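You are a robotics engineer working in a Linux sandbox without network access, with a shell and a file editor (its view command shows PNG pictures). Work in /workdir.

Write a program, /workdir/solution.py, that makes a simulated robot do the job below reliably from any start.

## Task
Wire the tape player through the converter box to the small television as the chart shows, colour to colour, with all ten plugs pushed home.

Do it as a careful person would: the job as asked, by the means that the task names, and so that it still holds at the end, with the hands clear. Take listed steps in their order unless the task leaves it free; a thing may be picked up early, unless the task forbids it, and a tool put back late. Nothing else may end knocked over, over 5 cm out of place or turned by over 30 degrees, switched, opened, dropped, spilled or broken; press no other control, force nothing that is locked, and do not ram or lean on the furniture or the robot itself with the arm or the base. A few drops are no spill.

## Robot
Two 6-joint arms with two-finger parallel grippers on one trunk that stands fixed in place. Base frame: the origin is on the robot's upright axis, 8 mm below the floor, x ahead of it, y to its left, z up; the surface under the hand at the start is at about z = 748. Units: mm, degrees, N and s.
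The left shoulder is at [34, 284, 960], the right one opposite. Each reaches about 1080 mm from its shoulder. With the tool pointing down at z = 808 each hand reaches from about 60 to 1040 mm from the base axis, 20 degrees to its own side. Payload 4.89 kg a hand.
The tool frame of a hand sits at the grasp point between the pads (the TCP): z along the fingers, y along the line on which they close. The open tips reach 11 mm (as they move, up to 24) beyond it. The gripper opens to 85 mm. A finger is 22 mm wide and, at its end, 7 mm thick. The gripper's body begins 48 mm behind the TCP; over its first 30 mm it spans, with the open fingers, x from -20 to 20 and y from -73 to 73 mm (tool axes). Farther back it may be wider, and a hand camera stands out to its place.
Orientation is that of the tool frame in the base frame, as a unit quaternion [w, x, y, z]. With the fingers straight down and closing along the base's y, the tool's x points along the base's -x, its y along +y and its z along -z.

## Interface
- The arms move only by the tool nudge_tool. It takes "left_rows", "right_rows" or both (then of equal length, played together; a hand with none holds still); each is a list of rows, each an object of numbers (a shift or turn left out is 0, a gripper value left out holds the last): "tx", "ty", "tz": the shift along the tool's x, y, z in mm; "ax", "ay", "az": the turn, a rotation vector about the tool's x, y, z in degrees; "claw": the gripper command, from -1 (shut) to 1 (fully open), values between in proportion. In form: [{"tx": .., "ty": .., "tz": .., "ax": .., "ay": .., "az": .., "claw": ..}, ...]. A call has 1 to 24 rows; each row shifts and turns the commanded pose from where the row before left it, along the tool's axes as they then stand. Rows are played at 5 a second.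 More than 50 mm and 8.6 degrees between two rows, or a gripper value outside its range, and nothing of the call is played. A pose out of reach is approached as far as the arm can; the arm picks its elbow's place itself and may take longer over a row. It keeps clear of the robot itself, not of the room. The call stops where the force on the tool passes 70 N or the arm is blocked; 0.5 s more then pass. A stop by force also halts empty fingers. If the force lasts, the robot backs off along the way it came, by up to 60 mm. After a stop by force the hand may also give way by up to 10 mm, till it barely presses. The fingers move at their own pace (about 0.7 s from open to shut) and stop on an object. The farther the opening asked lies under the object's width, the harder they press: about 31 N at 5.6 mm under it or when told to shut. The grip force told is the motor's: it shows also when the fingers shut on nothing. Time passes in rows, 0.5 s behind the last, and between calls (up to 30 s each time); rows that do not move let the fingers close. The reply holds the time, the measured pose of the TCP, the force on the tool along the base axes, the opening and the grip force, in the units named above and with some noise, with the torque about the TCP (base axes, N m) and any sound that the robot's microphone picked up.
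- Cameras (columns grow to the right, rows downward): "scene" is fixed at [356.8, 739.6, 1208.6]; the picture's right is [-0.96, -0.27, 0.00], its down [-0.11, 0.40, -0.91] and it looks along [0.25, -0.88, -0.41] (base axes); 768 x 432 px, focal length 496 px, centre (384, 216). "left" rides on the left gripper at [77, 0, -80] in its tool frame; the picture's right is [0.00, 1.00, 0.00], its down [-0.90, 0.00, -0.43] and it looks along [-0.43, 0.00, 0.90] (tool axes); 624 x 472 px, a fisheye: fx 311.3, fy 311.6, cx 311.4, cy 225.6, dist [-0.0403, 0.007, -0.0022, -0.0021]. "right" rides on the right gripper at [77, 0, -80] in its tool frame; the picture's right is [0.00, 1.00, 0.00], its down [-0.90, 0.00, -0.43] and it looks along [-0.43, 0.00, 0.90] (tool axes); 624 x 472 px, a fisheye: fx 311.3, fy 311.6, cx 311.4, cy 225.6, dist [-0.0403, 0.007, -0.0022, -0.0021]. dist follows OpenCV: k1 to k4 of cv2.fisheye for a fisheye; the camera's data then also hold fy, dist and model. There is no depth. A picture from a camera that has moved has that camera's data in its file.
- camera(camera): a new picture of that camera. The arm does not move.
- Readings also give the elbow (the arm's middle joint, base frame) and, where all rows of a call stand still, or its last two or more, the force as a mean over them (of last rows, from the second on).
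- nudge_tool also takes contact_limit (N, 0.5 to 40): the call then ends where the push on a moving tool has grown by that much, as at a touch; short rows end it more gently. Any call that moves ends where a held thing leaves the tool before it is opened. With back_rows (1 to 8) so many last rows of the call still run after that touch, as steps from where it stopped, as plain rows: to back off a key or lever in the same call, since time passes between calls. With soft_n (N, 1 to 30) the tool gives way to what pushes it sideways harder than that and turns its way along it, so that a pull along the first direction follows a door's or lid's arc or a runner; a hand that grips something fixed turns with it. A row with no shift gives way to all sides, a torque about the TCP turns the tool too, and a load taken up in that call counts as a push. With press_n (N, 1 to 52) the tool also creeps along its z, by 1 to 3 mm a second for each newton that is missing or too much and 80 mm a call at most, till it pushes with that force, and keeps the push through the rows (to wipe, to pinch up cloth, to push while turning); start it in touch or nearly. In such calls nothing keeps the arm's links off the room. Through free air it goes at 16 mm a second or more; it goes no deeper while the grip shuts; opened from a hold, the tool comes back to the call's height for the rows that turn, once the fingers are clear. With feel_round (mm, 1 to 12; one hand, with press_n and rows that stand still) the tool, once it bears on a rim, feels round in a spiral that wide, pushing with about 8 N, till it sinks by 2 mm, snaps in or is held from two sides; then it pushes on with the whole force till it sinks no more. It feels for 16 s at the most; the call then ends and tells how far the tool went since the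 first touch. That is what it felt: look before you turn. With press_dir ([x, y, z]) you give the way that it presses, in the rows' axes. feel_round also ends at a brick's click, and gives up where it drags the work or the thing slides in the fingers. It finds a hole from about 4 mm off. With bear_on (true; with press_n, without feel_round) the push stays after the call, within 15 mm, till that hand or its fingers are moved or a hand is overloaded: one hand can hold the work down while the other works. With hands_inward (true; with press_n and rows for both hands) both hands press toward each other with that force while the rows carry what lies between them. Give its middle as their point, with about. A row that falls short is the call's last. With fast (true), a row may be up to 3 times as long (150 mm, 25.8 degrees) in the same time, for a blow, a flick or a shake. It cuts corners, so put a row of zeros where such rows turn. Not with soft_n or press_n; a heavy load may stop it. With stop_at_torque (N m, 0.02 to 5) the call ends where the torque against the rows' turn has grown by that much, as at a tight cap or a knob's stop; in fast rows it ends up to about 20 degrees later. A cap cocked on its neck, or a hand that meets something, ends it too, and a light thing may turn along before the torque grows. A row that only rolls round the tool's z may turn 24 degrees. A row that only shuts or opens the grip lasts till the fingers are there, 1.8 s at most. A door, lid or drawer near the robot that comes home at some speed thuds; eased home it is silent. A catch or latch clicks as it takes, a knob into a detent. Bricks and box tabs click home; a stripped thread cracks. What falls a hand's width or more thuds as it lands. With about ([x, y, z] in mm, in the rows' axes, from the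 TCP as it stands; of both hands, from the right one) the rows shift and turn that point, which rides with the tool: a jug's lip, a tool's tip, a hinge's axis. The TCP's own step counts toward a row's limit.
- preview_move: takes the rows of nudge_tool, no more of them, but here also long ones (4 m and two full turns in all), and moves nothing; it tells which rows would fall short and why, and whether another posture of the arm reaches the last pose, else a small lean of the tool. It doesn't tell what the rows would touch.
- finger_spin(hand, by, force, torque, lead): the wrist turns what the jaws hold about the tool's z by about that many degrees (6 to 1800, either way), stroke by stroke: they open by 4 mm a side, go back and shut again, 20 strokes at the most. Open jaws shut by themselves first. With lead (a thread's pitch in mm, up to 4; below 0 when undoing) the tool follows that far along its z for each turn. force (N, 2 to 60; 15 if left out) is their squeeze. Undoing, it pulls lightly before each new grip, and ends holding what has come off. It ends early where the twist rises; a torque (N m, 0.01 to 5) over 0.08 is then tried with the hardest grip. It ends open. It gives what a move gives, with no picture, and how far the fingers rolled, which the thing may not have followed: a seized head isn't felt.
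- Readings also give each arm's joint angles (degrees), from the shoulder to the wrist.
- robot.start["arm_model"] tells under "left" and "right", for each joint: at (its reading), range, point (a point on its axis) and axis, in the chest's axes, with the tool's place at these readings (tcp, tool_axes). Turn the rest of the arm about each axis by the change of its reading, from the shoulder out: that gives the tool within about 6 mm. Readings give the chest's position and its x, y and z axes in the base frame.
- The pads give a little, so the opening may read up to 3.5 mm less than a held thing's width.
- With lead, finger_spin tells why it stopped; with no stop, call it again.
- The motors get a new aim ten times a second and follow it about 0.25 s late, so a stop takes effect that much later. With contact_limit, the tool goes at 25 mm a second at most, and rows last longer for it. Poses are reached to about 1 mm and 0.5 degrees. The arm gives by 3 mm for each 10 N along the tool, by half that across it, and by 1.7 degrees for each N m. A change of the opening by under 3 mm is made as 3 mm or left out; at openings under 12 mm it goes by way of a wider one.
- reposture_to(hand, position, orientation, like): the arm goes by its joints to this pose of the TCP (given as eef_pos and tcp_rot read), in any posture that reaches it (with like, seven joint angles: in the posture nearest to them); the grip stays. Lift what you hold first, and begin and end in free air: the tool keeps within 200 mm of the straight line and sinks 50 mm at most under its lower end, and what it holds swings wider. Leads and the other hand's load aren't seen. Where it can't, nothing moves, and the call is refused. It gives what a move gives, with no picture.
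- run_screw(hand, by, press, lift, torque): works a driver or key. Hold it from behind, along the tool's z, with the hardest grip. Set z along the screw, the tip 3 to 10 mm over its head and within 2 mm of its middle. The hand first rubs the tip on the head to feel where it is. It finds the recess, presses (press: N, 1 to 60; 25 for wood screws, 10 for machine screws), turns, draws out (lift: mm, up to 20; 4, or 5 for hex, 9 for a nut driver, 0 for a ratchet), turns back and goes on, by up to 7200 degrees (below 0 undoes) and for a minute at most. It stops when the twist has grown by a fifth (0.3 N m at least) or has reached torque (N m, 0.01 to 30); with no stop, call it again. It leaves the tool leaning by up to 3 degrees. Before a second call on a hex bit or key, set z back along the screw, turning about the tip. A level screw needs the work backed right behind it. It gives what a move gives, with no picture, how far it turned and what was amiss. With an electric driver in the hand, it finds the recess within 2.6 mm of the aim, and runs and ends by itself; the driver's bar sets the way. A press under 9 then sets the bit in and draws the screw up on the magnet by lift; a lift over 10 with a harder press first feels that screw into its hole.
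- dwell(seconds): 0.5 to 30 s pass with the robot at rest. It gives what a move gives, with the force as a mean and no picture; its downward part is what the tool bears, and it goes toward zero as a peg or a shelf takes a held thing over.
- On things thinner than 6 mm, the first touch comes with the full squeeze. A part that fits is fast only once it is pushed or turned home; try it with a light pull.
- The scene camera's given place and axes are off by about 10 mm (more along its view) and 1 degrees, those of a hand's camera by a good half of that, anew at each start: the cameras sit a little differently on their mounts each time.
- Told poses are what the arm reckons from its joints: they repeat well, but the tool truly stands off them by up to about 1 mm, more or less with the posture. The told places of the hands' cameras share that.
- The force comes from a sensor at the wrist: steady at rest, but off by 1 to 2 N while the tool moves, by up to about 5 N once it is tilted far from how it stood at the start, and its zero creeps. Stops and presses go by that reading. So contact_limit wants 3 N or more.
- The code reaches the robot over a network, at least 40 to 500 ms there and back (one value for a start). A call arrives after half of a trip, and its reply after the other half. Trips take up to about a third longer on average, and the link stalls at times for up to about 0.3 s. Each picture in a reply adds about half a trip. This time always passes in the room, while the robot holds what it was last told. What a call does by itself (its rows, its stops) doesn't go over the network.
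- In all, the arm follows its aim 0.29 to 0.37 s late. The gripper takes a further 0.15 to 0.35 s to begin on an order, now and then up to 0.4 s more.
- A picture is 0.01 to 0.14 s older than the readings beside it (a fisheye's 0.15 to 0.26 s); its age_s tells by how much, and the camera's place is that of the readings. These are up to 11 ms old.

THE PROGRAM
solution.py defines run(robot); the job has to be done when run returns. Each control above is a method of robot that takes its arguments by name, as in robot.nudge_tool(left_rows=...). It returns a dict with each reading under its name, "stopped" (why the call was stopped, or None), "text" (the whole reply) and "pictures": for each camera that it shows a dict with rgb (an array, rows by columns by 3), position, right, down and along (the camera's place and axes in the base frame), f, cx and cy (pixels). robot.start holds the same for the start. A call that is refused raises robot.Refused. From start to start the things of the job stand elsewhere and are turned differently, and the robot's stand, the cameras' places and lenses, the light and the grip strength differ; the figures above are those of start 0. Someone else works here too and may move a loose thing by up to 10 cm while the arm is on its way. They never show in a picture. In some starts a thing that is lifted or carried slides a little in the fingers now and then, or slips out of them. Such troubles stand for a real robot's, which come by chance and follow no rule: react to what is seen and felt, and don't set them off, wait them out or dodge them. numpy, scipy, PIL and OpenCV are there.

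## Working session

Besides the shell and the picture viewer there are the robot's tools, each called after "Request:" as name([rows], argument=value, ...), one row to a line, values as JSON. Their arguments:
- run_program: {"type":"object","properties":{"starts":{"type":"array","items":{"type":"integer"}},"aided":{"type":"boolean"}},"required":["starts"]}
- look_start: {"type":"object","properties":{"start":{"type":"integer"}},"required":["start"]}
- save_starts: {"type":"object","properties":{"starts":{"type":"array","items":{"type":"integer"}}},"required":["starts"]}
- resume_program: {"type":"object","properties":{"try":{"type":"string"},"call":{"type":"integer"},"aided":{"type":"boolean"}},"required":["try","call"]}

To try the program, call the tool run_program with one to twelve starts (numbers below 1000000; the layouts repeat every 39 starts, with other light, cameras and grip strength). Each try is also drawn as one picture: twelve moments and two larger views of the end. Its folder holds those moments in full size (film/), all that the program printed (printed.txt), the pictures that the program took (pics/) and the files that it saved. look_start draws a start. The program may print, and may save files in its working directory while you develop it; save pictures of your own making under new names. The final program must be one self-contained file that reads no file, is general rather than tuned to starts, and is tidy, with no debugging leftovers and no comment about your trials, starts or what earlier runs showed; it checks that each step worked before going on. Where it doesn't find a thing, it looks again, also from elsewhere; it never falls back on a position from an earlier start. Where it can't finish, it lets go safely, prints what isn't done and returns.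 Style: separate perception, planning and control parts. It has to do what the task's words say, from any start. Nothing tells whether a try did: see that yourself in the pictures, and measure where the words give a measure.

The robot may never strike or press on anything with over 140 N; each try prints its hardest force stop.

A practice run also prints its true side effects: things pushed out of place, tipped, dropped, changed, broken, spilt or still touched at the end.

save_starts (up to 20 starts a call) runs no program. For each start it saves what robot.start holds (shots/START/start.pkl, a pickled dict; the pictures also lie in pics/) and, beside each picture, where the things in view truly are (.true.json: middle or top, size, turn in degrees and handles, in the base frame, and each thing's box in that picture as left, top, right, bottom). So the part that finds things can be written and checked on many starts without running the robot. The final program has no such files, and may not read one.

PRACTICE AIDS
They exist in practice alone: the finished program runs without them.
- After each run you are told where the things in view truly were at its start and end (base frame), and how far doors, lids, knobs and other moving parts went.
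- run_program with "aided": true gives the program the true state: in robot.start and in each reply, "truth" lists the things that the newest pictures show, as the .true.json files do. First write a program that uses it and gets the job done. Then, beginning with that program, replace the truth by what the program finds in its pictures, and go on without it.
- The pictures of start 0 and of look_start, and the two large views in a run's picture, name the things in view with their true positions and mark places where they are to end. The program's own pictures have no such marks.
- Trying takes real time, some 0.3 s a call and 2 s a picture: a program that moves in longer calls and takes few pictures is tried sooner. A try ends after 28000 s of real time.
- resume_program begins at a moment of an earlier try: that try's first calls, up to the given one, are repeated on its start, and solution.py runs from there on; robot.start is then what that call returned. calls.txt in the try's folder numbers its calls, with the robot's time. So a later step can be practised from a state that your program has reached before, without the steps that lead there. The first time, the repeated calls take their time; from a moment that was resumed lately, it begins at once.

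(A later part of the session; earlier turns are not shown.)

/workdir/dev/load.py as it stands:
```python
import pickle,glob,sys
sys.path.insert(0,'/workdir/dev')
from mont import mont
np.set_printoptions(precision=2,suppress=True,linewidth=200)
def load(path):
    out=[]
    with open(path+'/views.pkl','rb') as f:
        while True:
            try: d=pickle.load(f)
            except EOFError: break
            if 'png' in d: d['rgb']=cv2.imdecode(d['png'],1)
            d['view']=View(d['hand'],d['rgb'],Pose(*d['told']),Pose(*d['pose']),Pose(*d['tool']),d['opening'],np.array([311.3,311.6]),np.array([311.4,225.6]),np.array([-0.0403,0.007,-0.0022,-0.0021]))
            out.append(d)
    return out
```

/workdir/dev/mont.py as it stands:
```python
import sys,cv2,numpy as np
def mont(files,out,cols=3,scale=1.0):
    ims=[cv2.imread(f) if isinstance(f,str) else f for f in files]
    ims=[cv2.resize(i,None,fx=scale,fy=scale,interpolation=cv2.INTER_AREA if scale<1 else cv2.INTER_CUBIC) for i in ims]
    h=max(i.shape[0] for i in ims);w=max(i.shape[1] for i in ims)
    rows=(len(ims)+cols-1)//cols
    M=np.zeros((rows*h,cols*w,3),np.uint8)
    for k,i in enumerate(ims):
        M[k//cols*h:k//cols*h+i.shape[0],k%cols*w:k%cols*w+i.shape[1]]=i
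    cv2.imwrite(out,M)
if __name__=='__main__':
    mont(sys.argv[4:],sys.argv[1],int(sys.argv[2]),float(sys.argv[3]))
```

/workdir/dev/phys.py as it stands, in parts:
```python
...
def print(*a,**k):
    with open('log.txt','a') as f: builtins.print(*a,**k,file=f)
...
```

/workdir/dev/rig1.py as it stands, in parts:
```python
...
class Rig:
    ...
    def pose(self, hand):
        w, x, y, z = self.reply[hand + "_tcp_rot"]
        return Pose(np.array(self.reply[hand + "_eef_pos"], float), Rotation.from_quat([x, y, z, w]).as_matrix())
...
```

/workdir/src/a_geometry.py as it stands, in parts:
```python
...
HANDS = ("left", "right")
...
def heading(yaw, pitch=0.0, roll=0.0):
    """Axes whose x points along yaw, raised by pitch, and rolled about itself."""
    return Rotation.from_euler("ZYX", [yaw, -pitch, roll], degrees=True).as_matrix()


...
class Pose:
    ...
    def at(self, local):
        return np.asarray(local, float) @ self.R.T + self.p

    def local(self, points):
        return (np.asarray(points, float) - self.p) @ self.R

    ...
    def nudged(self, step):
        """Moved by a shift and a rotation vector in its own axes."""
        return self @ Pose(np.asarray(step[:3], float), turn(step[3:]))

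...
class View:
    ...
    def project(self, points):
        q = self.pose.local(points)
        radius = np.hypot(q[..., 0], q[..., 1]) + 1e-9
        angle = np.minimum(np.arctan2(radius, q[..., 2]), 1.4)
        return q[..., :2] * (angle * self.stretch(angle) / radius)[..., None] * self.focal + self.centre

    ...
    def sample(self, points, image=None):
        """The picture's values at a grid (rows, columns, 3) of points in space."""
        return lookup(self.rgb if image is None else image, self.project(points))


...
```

View /workdir/dev/m.png

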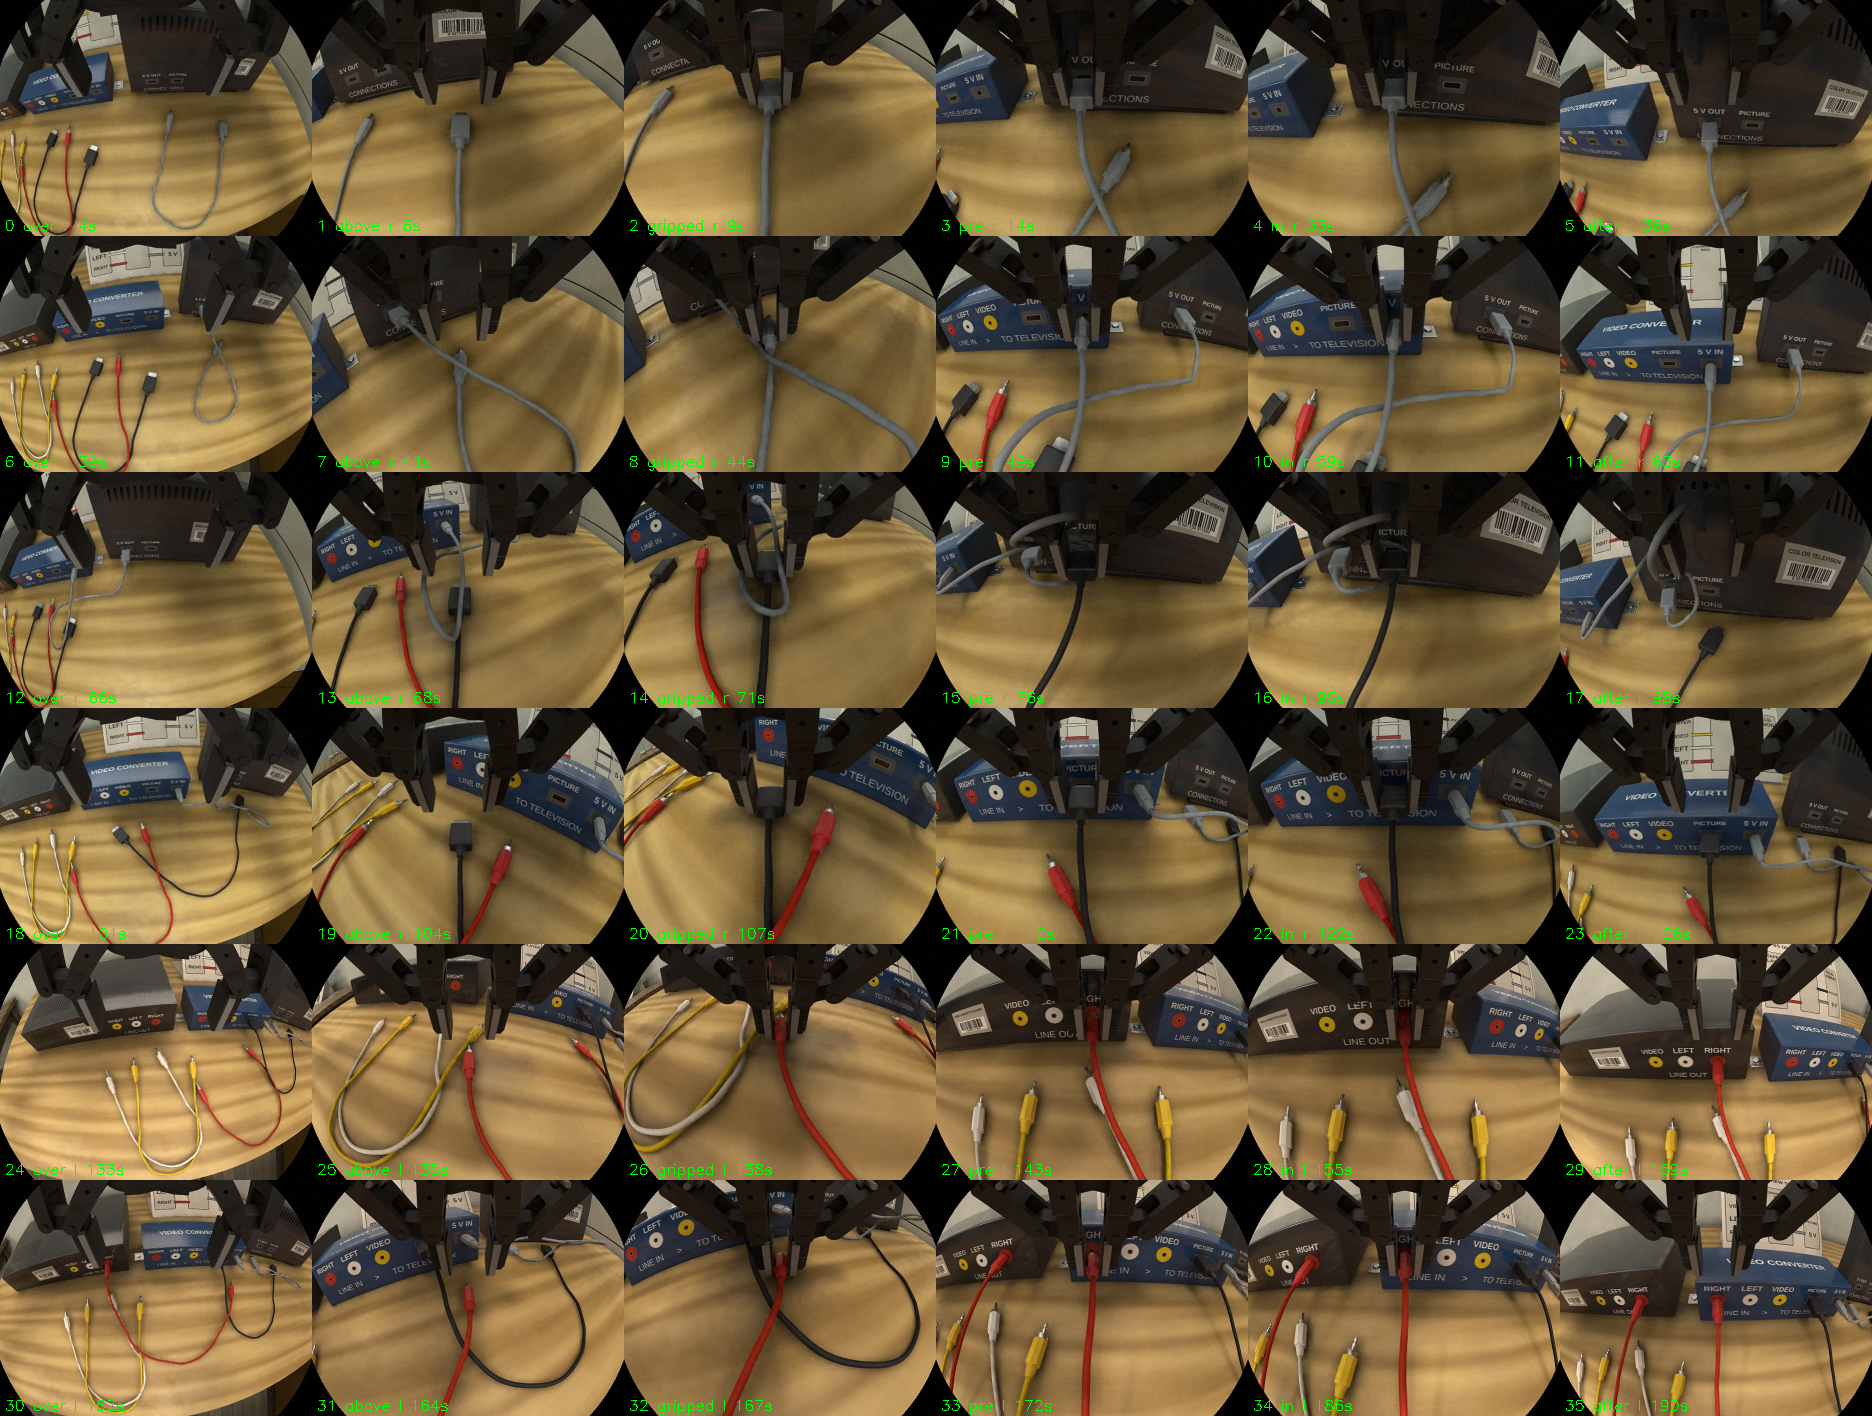

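```bash
cd /workdir && cat > dev/data.py <<'EOF'
cal4=pickle.load(open('/workdir/dev/cal4.pkl','rb'))
def load_cal(run):
    D=load(run); key='runs/004_'+run.split('_')[1]
    for d in D:
        x=cal4[key,d['hand']]
        d['view']=replace(d['view'],pose=d['view'].told.nudged(x[:6])); d['x']=x; d['Z']=x[8]-42
    return D
EOF
cat > dev/c1.py <<'EOF'
exec(open('src/a_geometry.py').read());exec(open('dev/load.py').read());exec(open('dev/data.py').read())
def ch(c): c=np.asarray(c,float)+2; return np.array([np.log(c[0]/c[1]),np.log(c[2]/c[1])])
for run in sorted(glob.glob('runs/004_*')):
    D=load_cal(run)
    for h in HANDS:
        S={}
        for d in D:
            if d['hand']!=h: continue
            v=d['view'];x=d['x']; C=Pose(x[6:9],heading(x[9]))
            if d['tag']=='cal':
                a=np.linspace(0,6.28,20)
                S.setdefault('disc',[]).append(np.median(v.sample(C.at(np.c_[0*a,6.5*np.cos(a),6.5*np.sin(a)])[None])[0],0))
            if d['tag']!='top': continue
            for t in d['truth']:
                if 'plug' in t['name'] and np.linalg.norm(np.array(t['centre'])-v.pose.p)<400:
                    B=Pose(np.array(t['centre']),heading(t['yaw']+90))
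                    if v.project(B.p)[1]>265: continue
                    g=np.stack(np.meshgrid(np.arange(-10,6),np.arange(-3,4),[0]),-1)[:,:,0]
                    c=np.median(v.sample(B.at(g)).reshape(-1,3),0)
                    tb=np.median(v.sample(B.at(g*[3,8,1])).reshape(-1,3),0)
                    S.setdefault(t['name'].split()[0],[]).append(np.r_[c,c[1]/tb[1]]); S.setdefault('table',[]).append(tb)
        w=ch(np.median(S['disc'],0))
        print(run[14:],h[0],'disc',np.median(S['disc'],0).astype(int),w,'tab',np.max(S['table'],0).astype(int),' '.join(f"{k[0]}{ch(np.median(S[k],0))-w}"+(f"{min(a[3] for a in S[k]):.2f}-{max(a[3] for a in S[k]):.2f}" if k in('white','grey','black') else '') for k in ('table','yellow','red','white','grey','black') if k in S))
EOF
python dev/c1.py; grep -A14 "===== red\|===== black right \[765\|===== grey" runs/006_start5/log.txt | cut -c1-70 | awk '{printf "%s |", $0; if (NR%3==0) print ""}' | sed 's/  */ /g'
```

```text
0 l disc [172 159 137] [ 0.07 -0.15] tab [193 161 111] t[ 0.15 -0.29] y[ 0.12 -1.43] r[ 0.99 -0.17] w[-0.04  0.04]1.58-1.93 b[-0.02  0.08]0.51-0.58
0 r disc [156 158 137] [-0.01 -0.14] tab [142 127  76] t[ 0.17 -0.24] y[ 0.11 -1.13] r[ 1.05 -0.2 ] g[-0.07  0.09]1.12-1.40 b[-0.05  0.07]0.55-0.60
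16 l disc [152 147 122] [ 0.03 -0.19] tab [187 170  85] t[ 0.12 -0.75] y[ 0.1  -1.53] r[ 1.01 -0.22] w[-0.03  0.06]1.15-1.58 b[-0.05  0.1 ]0.41-0.44
16 r disc [177 161 140] [ 0.09 -0.14] tab [187 155  80] t[ 0.05 -0.5 ] y[ 0.1  -0.95] r[1.03 0.03] g[-0.1   0.07]1.04-1.12 b[-0.07  0.09]0.39-0.50
19 l disc [179 145 122] [ 0.2  -0.17] tab [169 135  73] t[ 0.04 -0.44] y[ 0.06 -1.51] r[ 1.06 -0.36] w[-0.07  0.04]1.48-1.77 g[-0.12  0.09]1.10-1.10 b[-0.08  0.03]0.42-0.50
19 r disc [179 156 135] [ 0.13 -0.15] tab [164 137  72] t[ 0.04 -0.42] y[ 0.08 -1.47] r[ 1.06 -0.28] w[-0.05  0.02]1.55-1.55 g[-0.1   0.11]1.04-1.18 b[-0.08  0.09]0.46-0.62
25 l disc [214 199 183] [ 0.07 -0.08] tab [222 176 112] t[ 0.25 -0.5 ] y[ 0.09 -0.94] r[ 0.97 -0.08] w[-0.07  0.08]1.44-1.66 g[-0.06  0.08]1.29-1.29 b[-0.06  0.07]0.55-0.62
25 r disc [168 163 145] [ 0.03 -0.12] tab [162 128  70] t[ 0.23 -0.47] y[ 0.13 -1.28] r[1.02 0.08] w[-0.03  0.01]1.48-1.48 g[-0.11  0.1 ]1.15-1.46 b[-0.07  0.06]0.59-0.93
26 l disc [145 136 120] [ 0.07 -0.12] tab [160 133 101] t[ 0.2  -0.13] y[ 0.1  -0.91] r[1.09 0.06] w[-0.06  0.04]1.50-1.95 b[-0.05  0.08]0.44-0.45
26 r disc [182 159 147] [ 0.13 -0.08] tab [166 130  98] t[ 0.1  -0.15] y[ 0.12 -0.97] r[1.03 0.09] g[-0.07  0.09]1.12-1.21 b[-0.05  0.09]0.44-0.54
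3 l disc [177 160 150] [ 0.1  -0.06] tab [184 135 100] t[ 0.31 -0.23] y[ 0.09 -1.2 ] r[ 1.05 -0.17] w[-0.04  0.03]1.77-1.89 g[-0.08  0.09]1.30-1.37 b[-0.05  0.08]0.60-0.92
3 r disc [154 150 144] [ 0.03 -0.04] tab [142 111  91] t[ 0.24 -0.2 ] y[ 0.11 -0.92] r[0.92 0.  ] w[-0.03  0.01]1.84-1.84 g[-0.09  0.07]1.14-1.39 b[-0.06  0.07]0.66-1.01
31 l disc [193 176 147] [ 0.09 -0.18] tab [189 141 100] t[ 0.26 -0.21] y[ 0.1  -1.05] r[ 0.87 -0.04] w[-0.05  0.03]1.68-1.95 g[-0.07  0.07]1.35-1.35 b[-0.04  0.06]0.54-0.64
31 r disc [173 154 129] [ 0.11 -0.18] tab [154 108  80] t[ 0.27 -0.17] y[ 0.13 -1.11] r[1.03 0.16] w[-0.05  0.05]1.79-1.79 g[-0.1  0.1]1.27-1.38 b[-0.04  0.06]0.61-0.70
32 l disc [159 139 126] [ 0.13 -0.1 ] tab [141 106  78] t[ 0.23 -0.16] y[ 0.11 -1.05] r[ 0.8  -0.05] w[-0.03  0.05]1.72-2.21 b[-0.03  0.07]0.53-0.61
32 r disc [148 145 124] [ 0.02 -0.15] tab [129 108  72] t[ 0.2  -0.18] y[ 0.12 -1.07] r[ 0.96 -0.03] g[-0.07  0.1 ]1.29-1.50 b[-0.08  0.11]0.48-0.66
36 l disc [168 161 147] [ 0.04 -0.09] tab [213 174 120] t[ 0.24 -0.27] y[ 0.13 -1.41] r[1.13 0.18] w[-0.03  0.03]1.30-1.62 g[-0.09  0.1 ]1.10-1.10 b[-0.04  0.09]0.42-0.51
36 r disc [178 172 155] [ 0.03 -0.1 ] tab [202 169 112] t[ 0.18 -0.22] y[ 0.13 -0.91] r[1.14 0.24] g[-0.08  0.07]1.01-1.11 b[-0.05  0.04]0.47-0.51
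37 l disc [164 145 128] [ 0.12 -0.12] tab [160 111  73] t[ 0.26 -0.4 ] y[ 0.13 -1.28] r[1.   0.02] w[-0.03  0.03]1.59-1.82 g[-0.07  0.06]1.27-1.27 b[-0.01  0.06]0.50-0.63
37 r disc [171 151 136] [ 0.13 -0.1 ] tab [159 110  71] t[ 0.28 -0.29] y[ 0.1 -0.9] r[ 1.02 -0.1 ] g[-0.09  0.09]1.27-1.60 b[-0.07  0.06]0.52-0.92
5 l disc [175 155 135] [ 0.12 -0.14] tab [181 144  87] t[ 0.14 -0.4 ] y[ 0.11 -1.13] r[ 0.9  -0.04] w[-0.04  0.03]1.54-1.72 b[-0.04  0.06]0.44-0.55
5 r disc [174 165 148] [ 0.05 -0.11] tab [162 134  74] t[ 0.17 -0.44] y[ 0.13 -1.22] r[1.03 0.04] w[-0.03  0.03]1.44-1.44 g[-0.08  0.08]1.06-1.24 b[-0.05  0.06]0.44-0.55
6 l disc [175 163 153] [ 0.07 -0.06] tab [196 150 132] t[ 0.21 -0.12] y[ 0.08 -1.19] r[ 1.03 -0.22] w[-0.06  0.05]1.30-1.48 g[-0.07  0.1 ]1.07-1.07 b[-0.03  0.06]0.43-0.53
6 r disc [189 165 148] [ 0.13 -0.11] tab [197 141 120] t[ 0.23 -0.09] y[ 0.06 -0.87] r[ 0.93 -0.26] g[-0.07  0.1 ]1.01-1.21 b[-0.03  0.08]0.47-0.56
===== grey right [ 792.19 -221.13 781.48] real 0 sim 0.0 |[704.0, -363.0, 746.0] -11.0 90 | cmd 0.0 nose [-0.3 0.7 0.4] F [-0.5 0.3 0.3] |
 cmd 1.5 nose [ 1.2 -0.3 0.3] F [-0.8 0.9 0.9] | cmd 3.0 nose [2.1 0.2 0.3] F [-3. -1.1 1.1] | cmd 4.5 nose [2.7 0.2 0.1] F [-3.8 -0. 1.6] |
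 cmd 6.0 nose [3.4 0.2 0.3] F [-7.1 -0.1 1.3] | cmd 7.5 nose [3.7 0.3 0.2] F [-9.4 -0.1 2. ] | cmd 9.0 nose [ 5. 0.3 -0.1] F [-11.1 -1.6 1.9] |
 cmd 10.5 nose [ 6.9 0.5 -0.1] F [-10.8 -0.9 2.4] | cmd 12.0 nose [8.1 0.5 0.1] F [-10.7 -1.8 2.2] | cmd 13.5 nose [9.6 0.8 0.2] F [-10.9 -0. 2.5] |
 cmd 15.0 nose [9.6 0.9 0.2] F [-13.5 0.9 3.3] | cmd 16.5 nose [11.3 1. 0.1] F [-13.4 0.5 3. ] | cmd 18.0 nose [13.1 0.9 -0. ] F [-13.8 -0.2 3.3] |
-- |===== grey right [ 771.13 -111.15 781.48] real 58 sim 36.9 |[728.0, -251.0, 746.0] -37.0 90 |
 cmd 0.0 nose [-1.6 0. -0.6] F [-4.4 -1.8 0.7] | cmd 1.5 nose [-1.6 -0.1 -0.6] F [-9.8 -1.1 2. ] | cmd 3.0 nose [-1.5 0. -0.6] F [-13. -1.4 2.3] |
 cmd 4.5 nose [-1.5 0.3 -1.3] F [-18. -2.3 2.1] | cmd 6.0 nose [-1.4 0.4 -1.3] F [-20.8 -1.9 2.3] | cmd 7.5 nose [-1.4 0.5 -1.9] F [-23.5 -2.5 1.7] |
 cmd 9.0 nose [-1.4 0.3 -3.5] F [-29.7 -1.4 0.7] | cmd 10.5 nose [-0.8 0.6 -4.4] F [-32.7 -2. -0.6] | cmd 12.0 nose [ 8.9 -0.8 -0.6] F [-9.5 -2.6 2.1] snap |
 cmd 13.5 nose [ 8.8 -0.8 -0.5] F [-12. -2.3 2. ] | back [ 8.8 -0.8 -0.5] [-5.8 -2.6 0.5] | -> [ 9.9 0.9 -0.5] 6.0 92 |
 -> [ 31.9 -108.6 -1.5] 2.0 94 |-- |===== black right [765.12 -61.51 781.48] real 269 sim 99.0 |
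[682.0, -2.0, 746.0] 44.0 90 | cmd 0.0 nose [-0. -0. -0.6] F [-0.5 1.2 0.4] | cmd 1.5 nose [ 0.5 0.2 -0.7] F [-2.3 0.7 -2.4] |
 cmd 3.0 nose [ 1.2 0.2 -0.6] F [-4.1 0.4 -1.9] | cmd 4.5 nose [ 2.3 0.3 -0.7] F [-7.8 0.6 -1. ] | cmd 6.0 nose [ 2.6 0.4 -0.8] F [-10.4 0.1 0.9] |
 cmd 7.5 nose [ 3.6 0.3 -0.7] F [-12.2 -1.4 0.8] | cmd 9.0 nose [ 4.5 0.3 -0.8] F [-15.4 -2.1 2.1] | cmd 10.5 nose [ 4.5 0.3 -0.9] F [-18.2 -0.4 2.4] |
 cmd 12.0 nose [ 7.4 0.4 -0.6] F [-13.8 -0.1 1.7] | cmd 13.5 nose [ 8.9 0.4 -0.5] F [-13.5 -1.2 2.2] snap | cmd 15.0 nose [ 8.9 0.4 -0.5] F [-17.7 -0.3 2.9] |
 back [ 9. 0.3 -0.5] [-10.8 -0.6 1.2] | -> [ 9.4 1.2 -0.5] 7.0 92 |-- |
===== red left [737.81 172.04 782.31] real 320 sim 127.3 |[599.0, 88.0, 746.0] 23.0 90 | cmd 0.0 nose [-1.1 0.3 -1. ] F [-2. 1.3 -1. ] |
 cmd 1.5 nose [ 0.5 0.6 -0.7] F [-2.9 1.9 -1.3] | cmd 3.0 nose [ 1.5 0.7 -0.4] F [-5. 2.4 -0.4] | cmd 4.5 nose [ 2. 0.7 -0.5] F [-6.6 2. 0.1] |
 cmd 6.0 nose [ 4.5 0.5 -0.3] F [-4.6 1.3 -0.4] | cmd 7.5 nose [ 4.9 0.5 -0.4] F [-7.2 1.9 0. ] | cmd 9.0 nose [ 5.7 0.7 -0.9] F [-11.5 1.1 0.1] |
 cmd 10.5 nose [ 6.2 0.7 -1. ] F [-12.9 1.6 0.7] | cmd 12.0 nose [ 6.7 0.5 -1.2] F [-15.1 1.1 1.2] | cmd 13.5 nose [ 7.6 0.6 -1.4] F [-18.7 3.1 2.1] |
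 cmd 15.0 nose [10.4 0.3 -1.3] F [-13.3 0.4 1.4] | cmd 16.5 nose [11.5 0.2 -1.3] F [-13.7 0.6 -0.5] snap | cmd 18.0 nose [12.5 0.3 -1.4] F [-15.6 1. 0.1] |
-- |===== red left [749.79 72.53 782.34] real 386 sim 160.1 |[697.0, -94.0, 747.0] -18.0 82 |
 cmd 0.0 nose [-0.2 -0.1 0.3] F [-1. -0.3 0.1] | cmd 1.5 nose [ 0.7 -0.1 0.8] F [-4.6 1.2 1.6] | cmd 3.0 nose [ 0.8 -0.1 0.9] F [-6.7 1.7 2. ] |
 cmd 4.5 nose [3.5 0.3 1.7] F [-4.6 2.2 4. ] | cmd 6.0 nose [3.7 0.3 1.8] F [-7.1 2.1 3.7] | cmd 7.5 nose [4.5 0.2 1.5] F [-10.1 2.4 4. ] |
 cmd 9.0 nose [7. 0.4 0.8] F [-8.1 2. 2.8] | cmd 10.5 nose [7.1 0.4 0.7] F [-10.6 2.6 1.9] | cmd 12.0 nose [7.1 0.3 0.5] F [-17. 4.9 3.6] |
 cmd 13.5 nose [7.1 0.3 0.4] F [-19.6 4.7 4.1] | cmd 15.0 nose [ 8.3 -0.1 -0.2] F [-19.9 5.2 3.5] | cmd 16.5 nose [ 9.4 0.1 -0.6] F [-20.7 4.6 3.4] |
 cmd 18.0 nose [ 9.9 0.5 -0.7] F [-22.1 4.4 3.3] |
```

```bash
cd /workdir && cat > dev/c2.py <<'EOF'
exec(open('src/a_geometry.py').read());exec(open('dev/load.py').read());exec(open('dev/data.py').read())
def chroma(rgb):
    l=np.log(np.asarray(rgb,np.float32)+3); return l[...,[0,2]]-l[...,1:2]
def white_of(run,h):
    D=load_cal('runs/004_'+run.split('_')[1]);S=[]
    for d in D:
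        if d['hand']==h and d['tag']=='cal':
            v=d['view'];x=d['x']; C=Pose(x[6:9],heading(x[9]));a=np.linspace(0,6.28,20)
            S.append(np.median(v.sample(C.at(np.c_[0*a,6.5*np.cos(a),6.5*np.sin(a)])[None])[0],0))
    return chroma(np.median(S,0))
ims=[]
for run,i in [('runs/006_start26',1),('runs/006_start26',13),('runs/006_start16',25),('runs/006_start6',12),('runs/006_start6',25),('runs/004_start3',22)]:
    d=load_cal(run)[i];v=d['view'];N=white_of(run,d['hand'])+[-0.06,0.07]
    c=chroma(cv2.GaussianBlur(v.rgb.astype(np.float32),(0,0),0.7))
    T=np.median(c[60:200,200:420].reshape(-1,2),0)
    ne=np.clip((c-T)@(N-T)/((N-T)@(N-T)),0,1); red=np.clip((c[...,0]-T[0])/(N[0]+1.0-T[0]),0,1); ye=np.clip((T[1]-c[...,1])/0.6,0,1)
    ims+= [v.rgb[::-1,::-1,::-1].copy(),(np.dstack([ne,ye,red])*255).astype(np.uint8)[::-1,::-1].copy()]
mont(ims,'dev/m.png',4,0.8)
EOF
python dev/c2.py
```

```text
(no output)
```

View /workdir/dev/m.png

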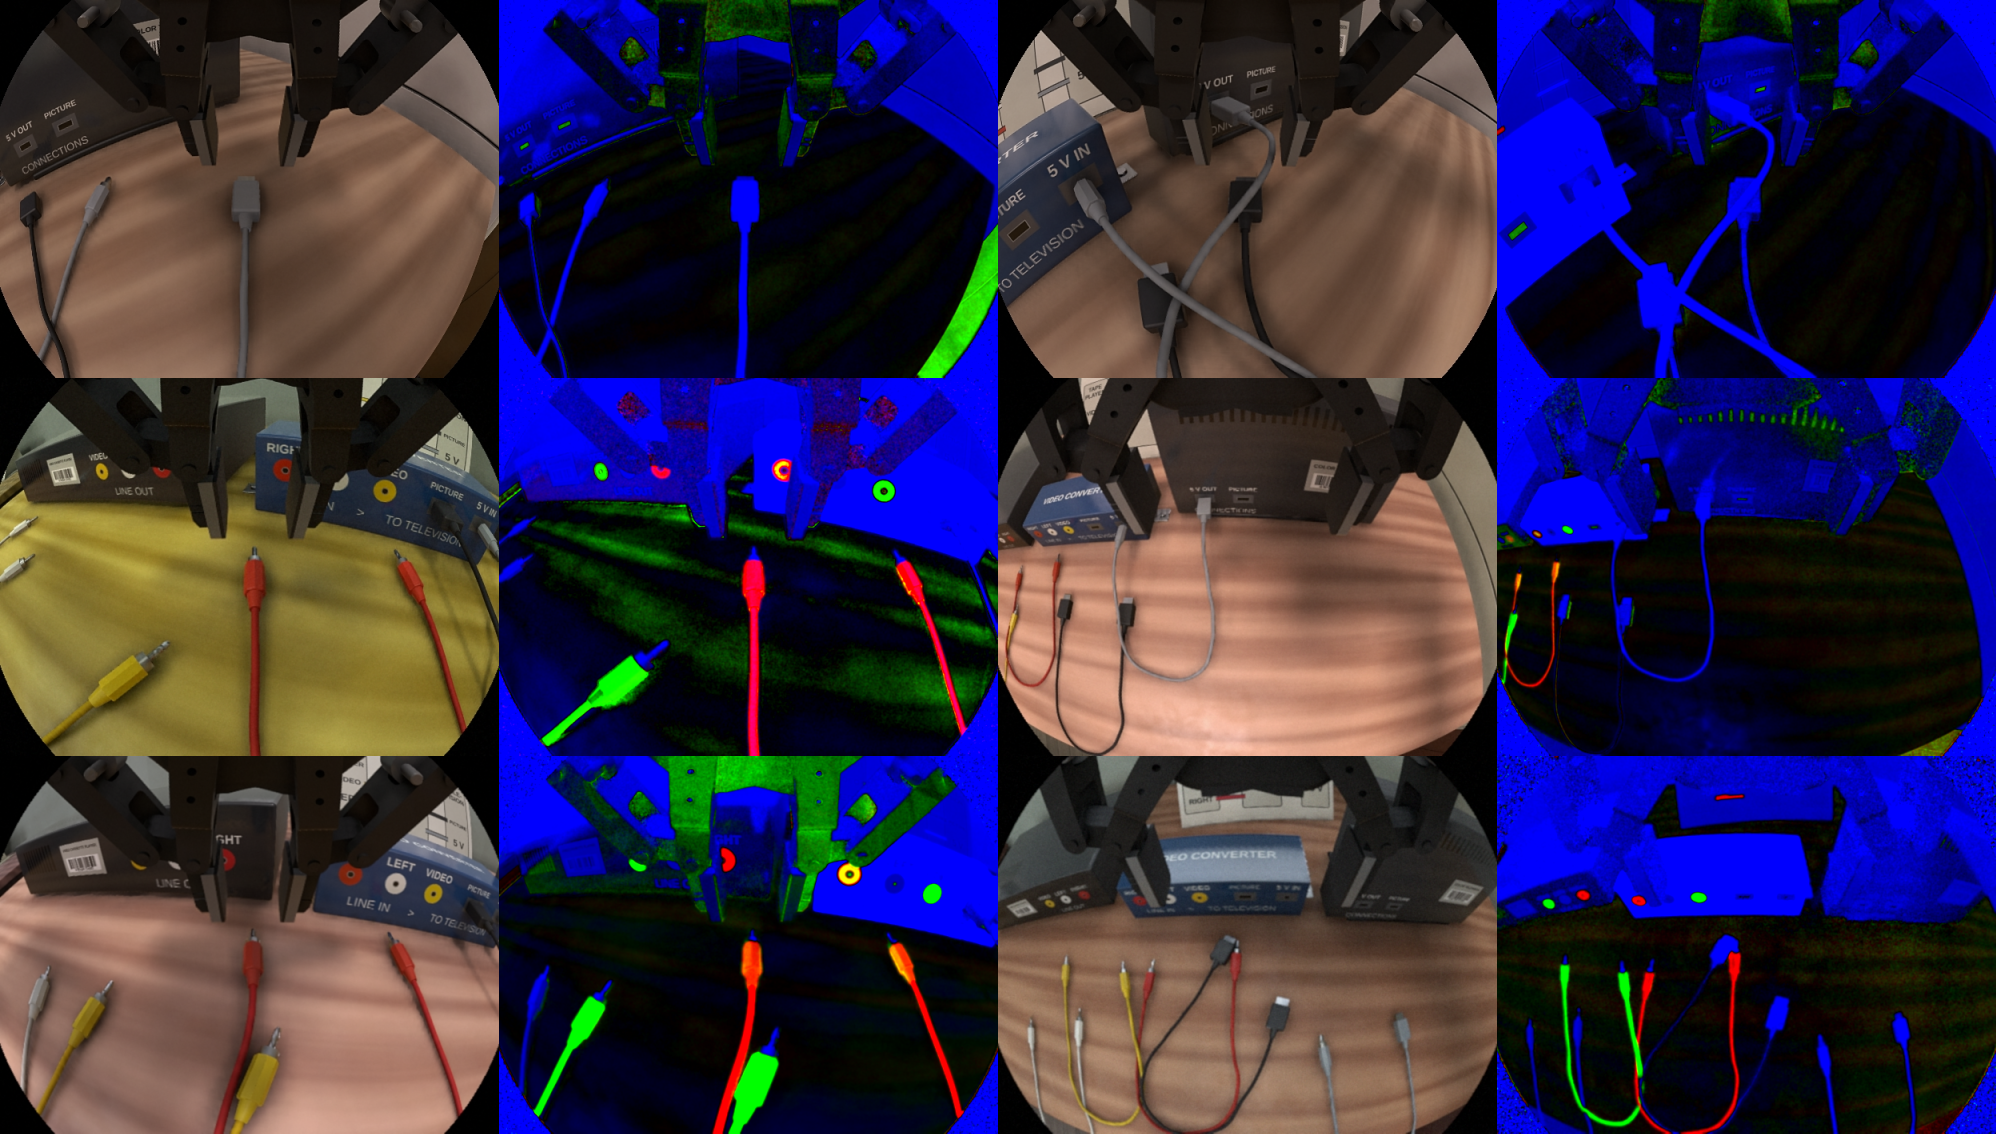

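```bash
cd /workdir && cat > dev/c3.py <<'EOF'
exec(open('src/a_geometry.py').read());exec(open('dev/load.py').read());exec(open('dev/data.py').read())
ims=[]
for run in ['runs/006_start0','runs/006_start16','runs/006_start36']:
    D=load_cal(run)
    for i in (2,8,20,26,21,27):
        v=D[i]['view']; c=v.project(v.tool.at([0,0,20])).astype(int)
        im=v.rgb[c[1]-70:c[1]+70,c[0]-55:c[0]+55][::-1,::-1,::-1]
        im=(255*(im/255.)**0.7).astype(np.uint8)
        ims.append(cv2.resize(im,None,fx=2.8,fy=2.8,interpolation=cv2.INTER_CUBIC))
mont(ims,'dev/m.png',6,1)
EOF
python dev/c3.py
```

```text
(no output)
```

View /workdir/dev/m.png

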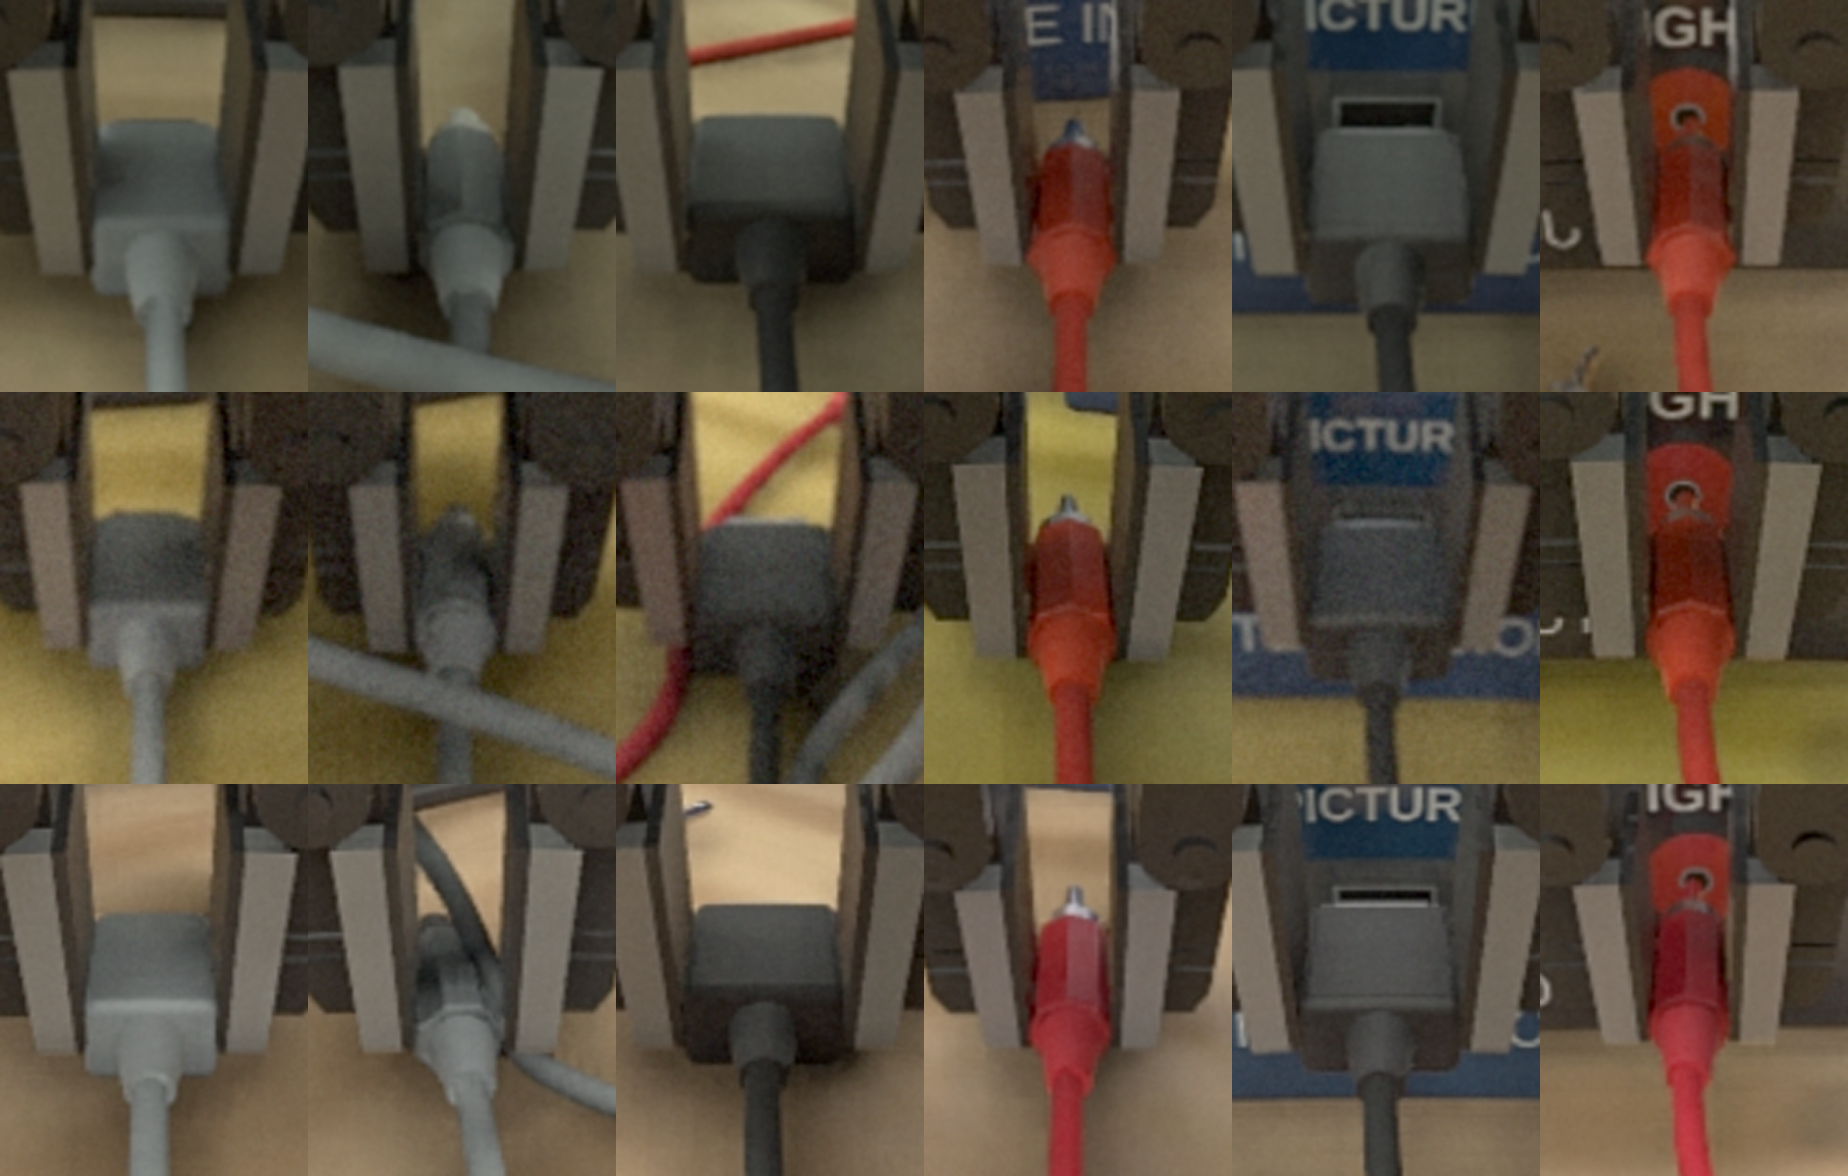

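```bash
cd /workdir && cat > dev/c4.py <<'EOF'
exec(open('src/a_geometry.py').read());exec(open('dev/load.py').read());exec(open('dev/data.py').read())
D=load_cal('runs/004_start5')
def rect(v,F,y0,y1,z0,z1,k=4):
    Y,Z=np.meshgrid(np.arange(y0,y1,-1/k),np.arange(z1,z0,-1/k))
    im=v.sample(F.at(np.dstack([0*Y,Y,Z])))[...,::-1].copy()
    im=(255*(im/255.)**0.7).astype(np.uint8)
    for y in range(y0,y1,-20): cv2.line(im,((y0-y)*k,0),((y0-y)*k,8),(0,255,0));cv2.putText(im,str(y),((y0-y)*k,20),0,0.35,(0,255,0))
    for z in range(z1,z0,-10): cv2.line(im,(0,(z1-z)*k),(8,(z1-z)*k),(0,255,0));cv2.putText(im,str(z),(10,(z1-z)*k+4),0,0.35,(0,255,0))
    return im
tv=[t for d in D for t in d['truth'] if 'telev' in t['name']][0]
x=D[19]['x'];T=Pose(np.array([*tv['centre'][:2],x[8]]),heading(tv['yaw']+90)).nudged([-70,0,0,0,0,0])
x=D[0]['x'];P=Pose(x[10:13],heading(x[13]))
mont([rect(D[19]['view'],T,160,-160,-50,80),rect(D[0]['view'],P,220,-100,-50,60)],'dev/m.png',1,1)
for run in sorted(glob.glob('runs/004_*')):
    D=load_cal(run);tv=[t for d in D for t in d['truth'] if 'telev' in t['name']][0]
    x=D[19]['x'];T=Pose(np.array([*tv['centre'][:2],x[8]]),heading(tv['yaw']+90)).nudged([-70,0,0,0,0,0]);C=Pose(x[6:9],heading(x[9]))
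    print(run,x[6:10],'tv',C.local(T.p),round(T.yaw-C.yaw),'pl',C.local(x[10:13]),round(x[13]-x[9]), {t['name'] for d in D for t in d['truth'] if 'plug' not in t['name'] and 'lead' not in t['name']})
EOF
python dev/c4.py
```

```text
runs/004_start0 [748.25 -14.81 789.02  -4.78] tv [  -0.87 -339.78    0.  ] 2 pl [  2.8  186.33   0.13] 0 {'tape player', 'small television'}
runs/004_start16 [756.85 145.56 780.09   5.52] tv [ -14.43 -359.5     0.  ] -3 pl [-14.91 183.9    0.04] 1 {'tape player', 'wiring chart', 'small television'}
runs/004_start19 [850.34 113.67 775.2    4.72] tv [   9.05 -360.41    0.  ] -6 pl [  0.31 179.91  -0.16] 0 {'tape player', 'wiring chart', 'small television'}
runs/004_start25 [884.78  87.57 789.53   3.59] tv [   6.85 -357.7     0.  ] -4 pl [  0.01 179.78   0.35] 0 {'tape player', 'small television'}
runs/004_start26 [ 824.17 -113.99  788.78   -3.93] tv [ -11.02 -363.52    0.  ] -1 pl [  0.1  179.91   0.12] 0 {'tape player', 'small television'}
runs/004_start3 [873.62 -68.65 790.62  -5.49] tv [  -1.41 -345.19    0.  ] 1 pl [ 17.01 184.43   1.26] 4 {'tape player', 'wiring chart', 'small television'}
runs/004_start31 [778.58 199.53 791.06   6.77] tv [ -12.62 -357.42    0.  ] -3 pl [  2.79 182.67  -0.43] 1 {'tape player', 'wiring chart', 'small television'}
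runs/004_start32 [774.71  38.14 773.74   6.44] tv [  17.87 -356.95    0.  ] 6 pl [ 31.07 185.41   0.36] 0 {'tape player', 'wiring chart', 'small television'}
runs/004_start36 [775.47  54.65 774.74   1.77] tv [  -0.41 -357.15    0.  ] -5 pl [  0.14 180.11   0.04] 0 {'tape player', 'small television'}
runs/004_start37 [887.6   48.53 787.85   2.74] tv [   2.86 -354.76    0.  ] -9 pl [ 18.69 180.66  -0.57] 0 {'tape player', 'wiring chart', 'small television'}
runs/004_start5 [753.71  32.8  781.48   6.9 ] tv [   2.66 -356.58    0.  ] -3 pl [  0.28 180.11  -0.12] 0 {'tape player', 'small television'}
runs/004_start6 [835.71 -45.76 773.62   0.3 ] tv [  21.5  -355.02    0.  ] 3 pl [ -0.23 179.55   0.43] 0 {'tape player', 'wiring chart', 'small television'}
```

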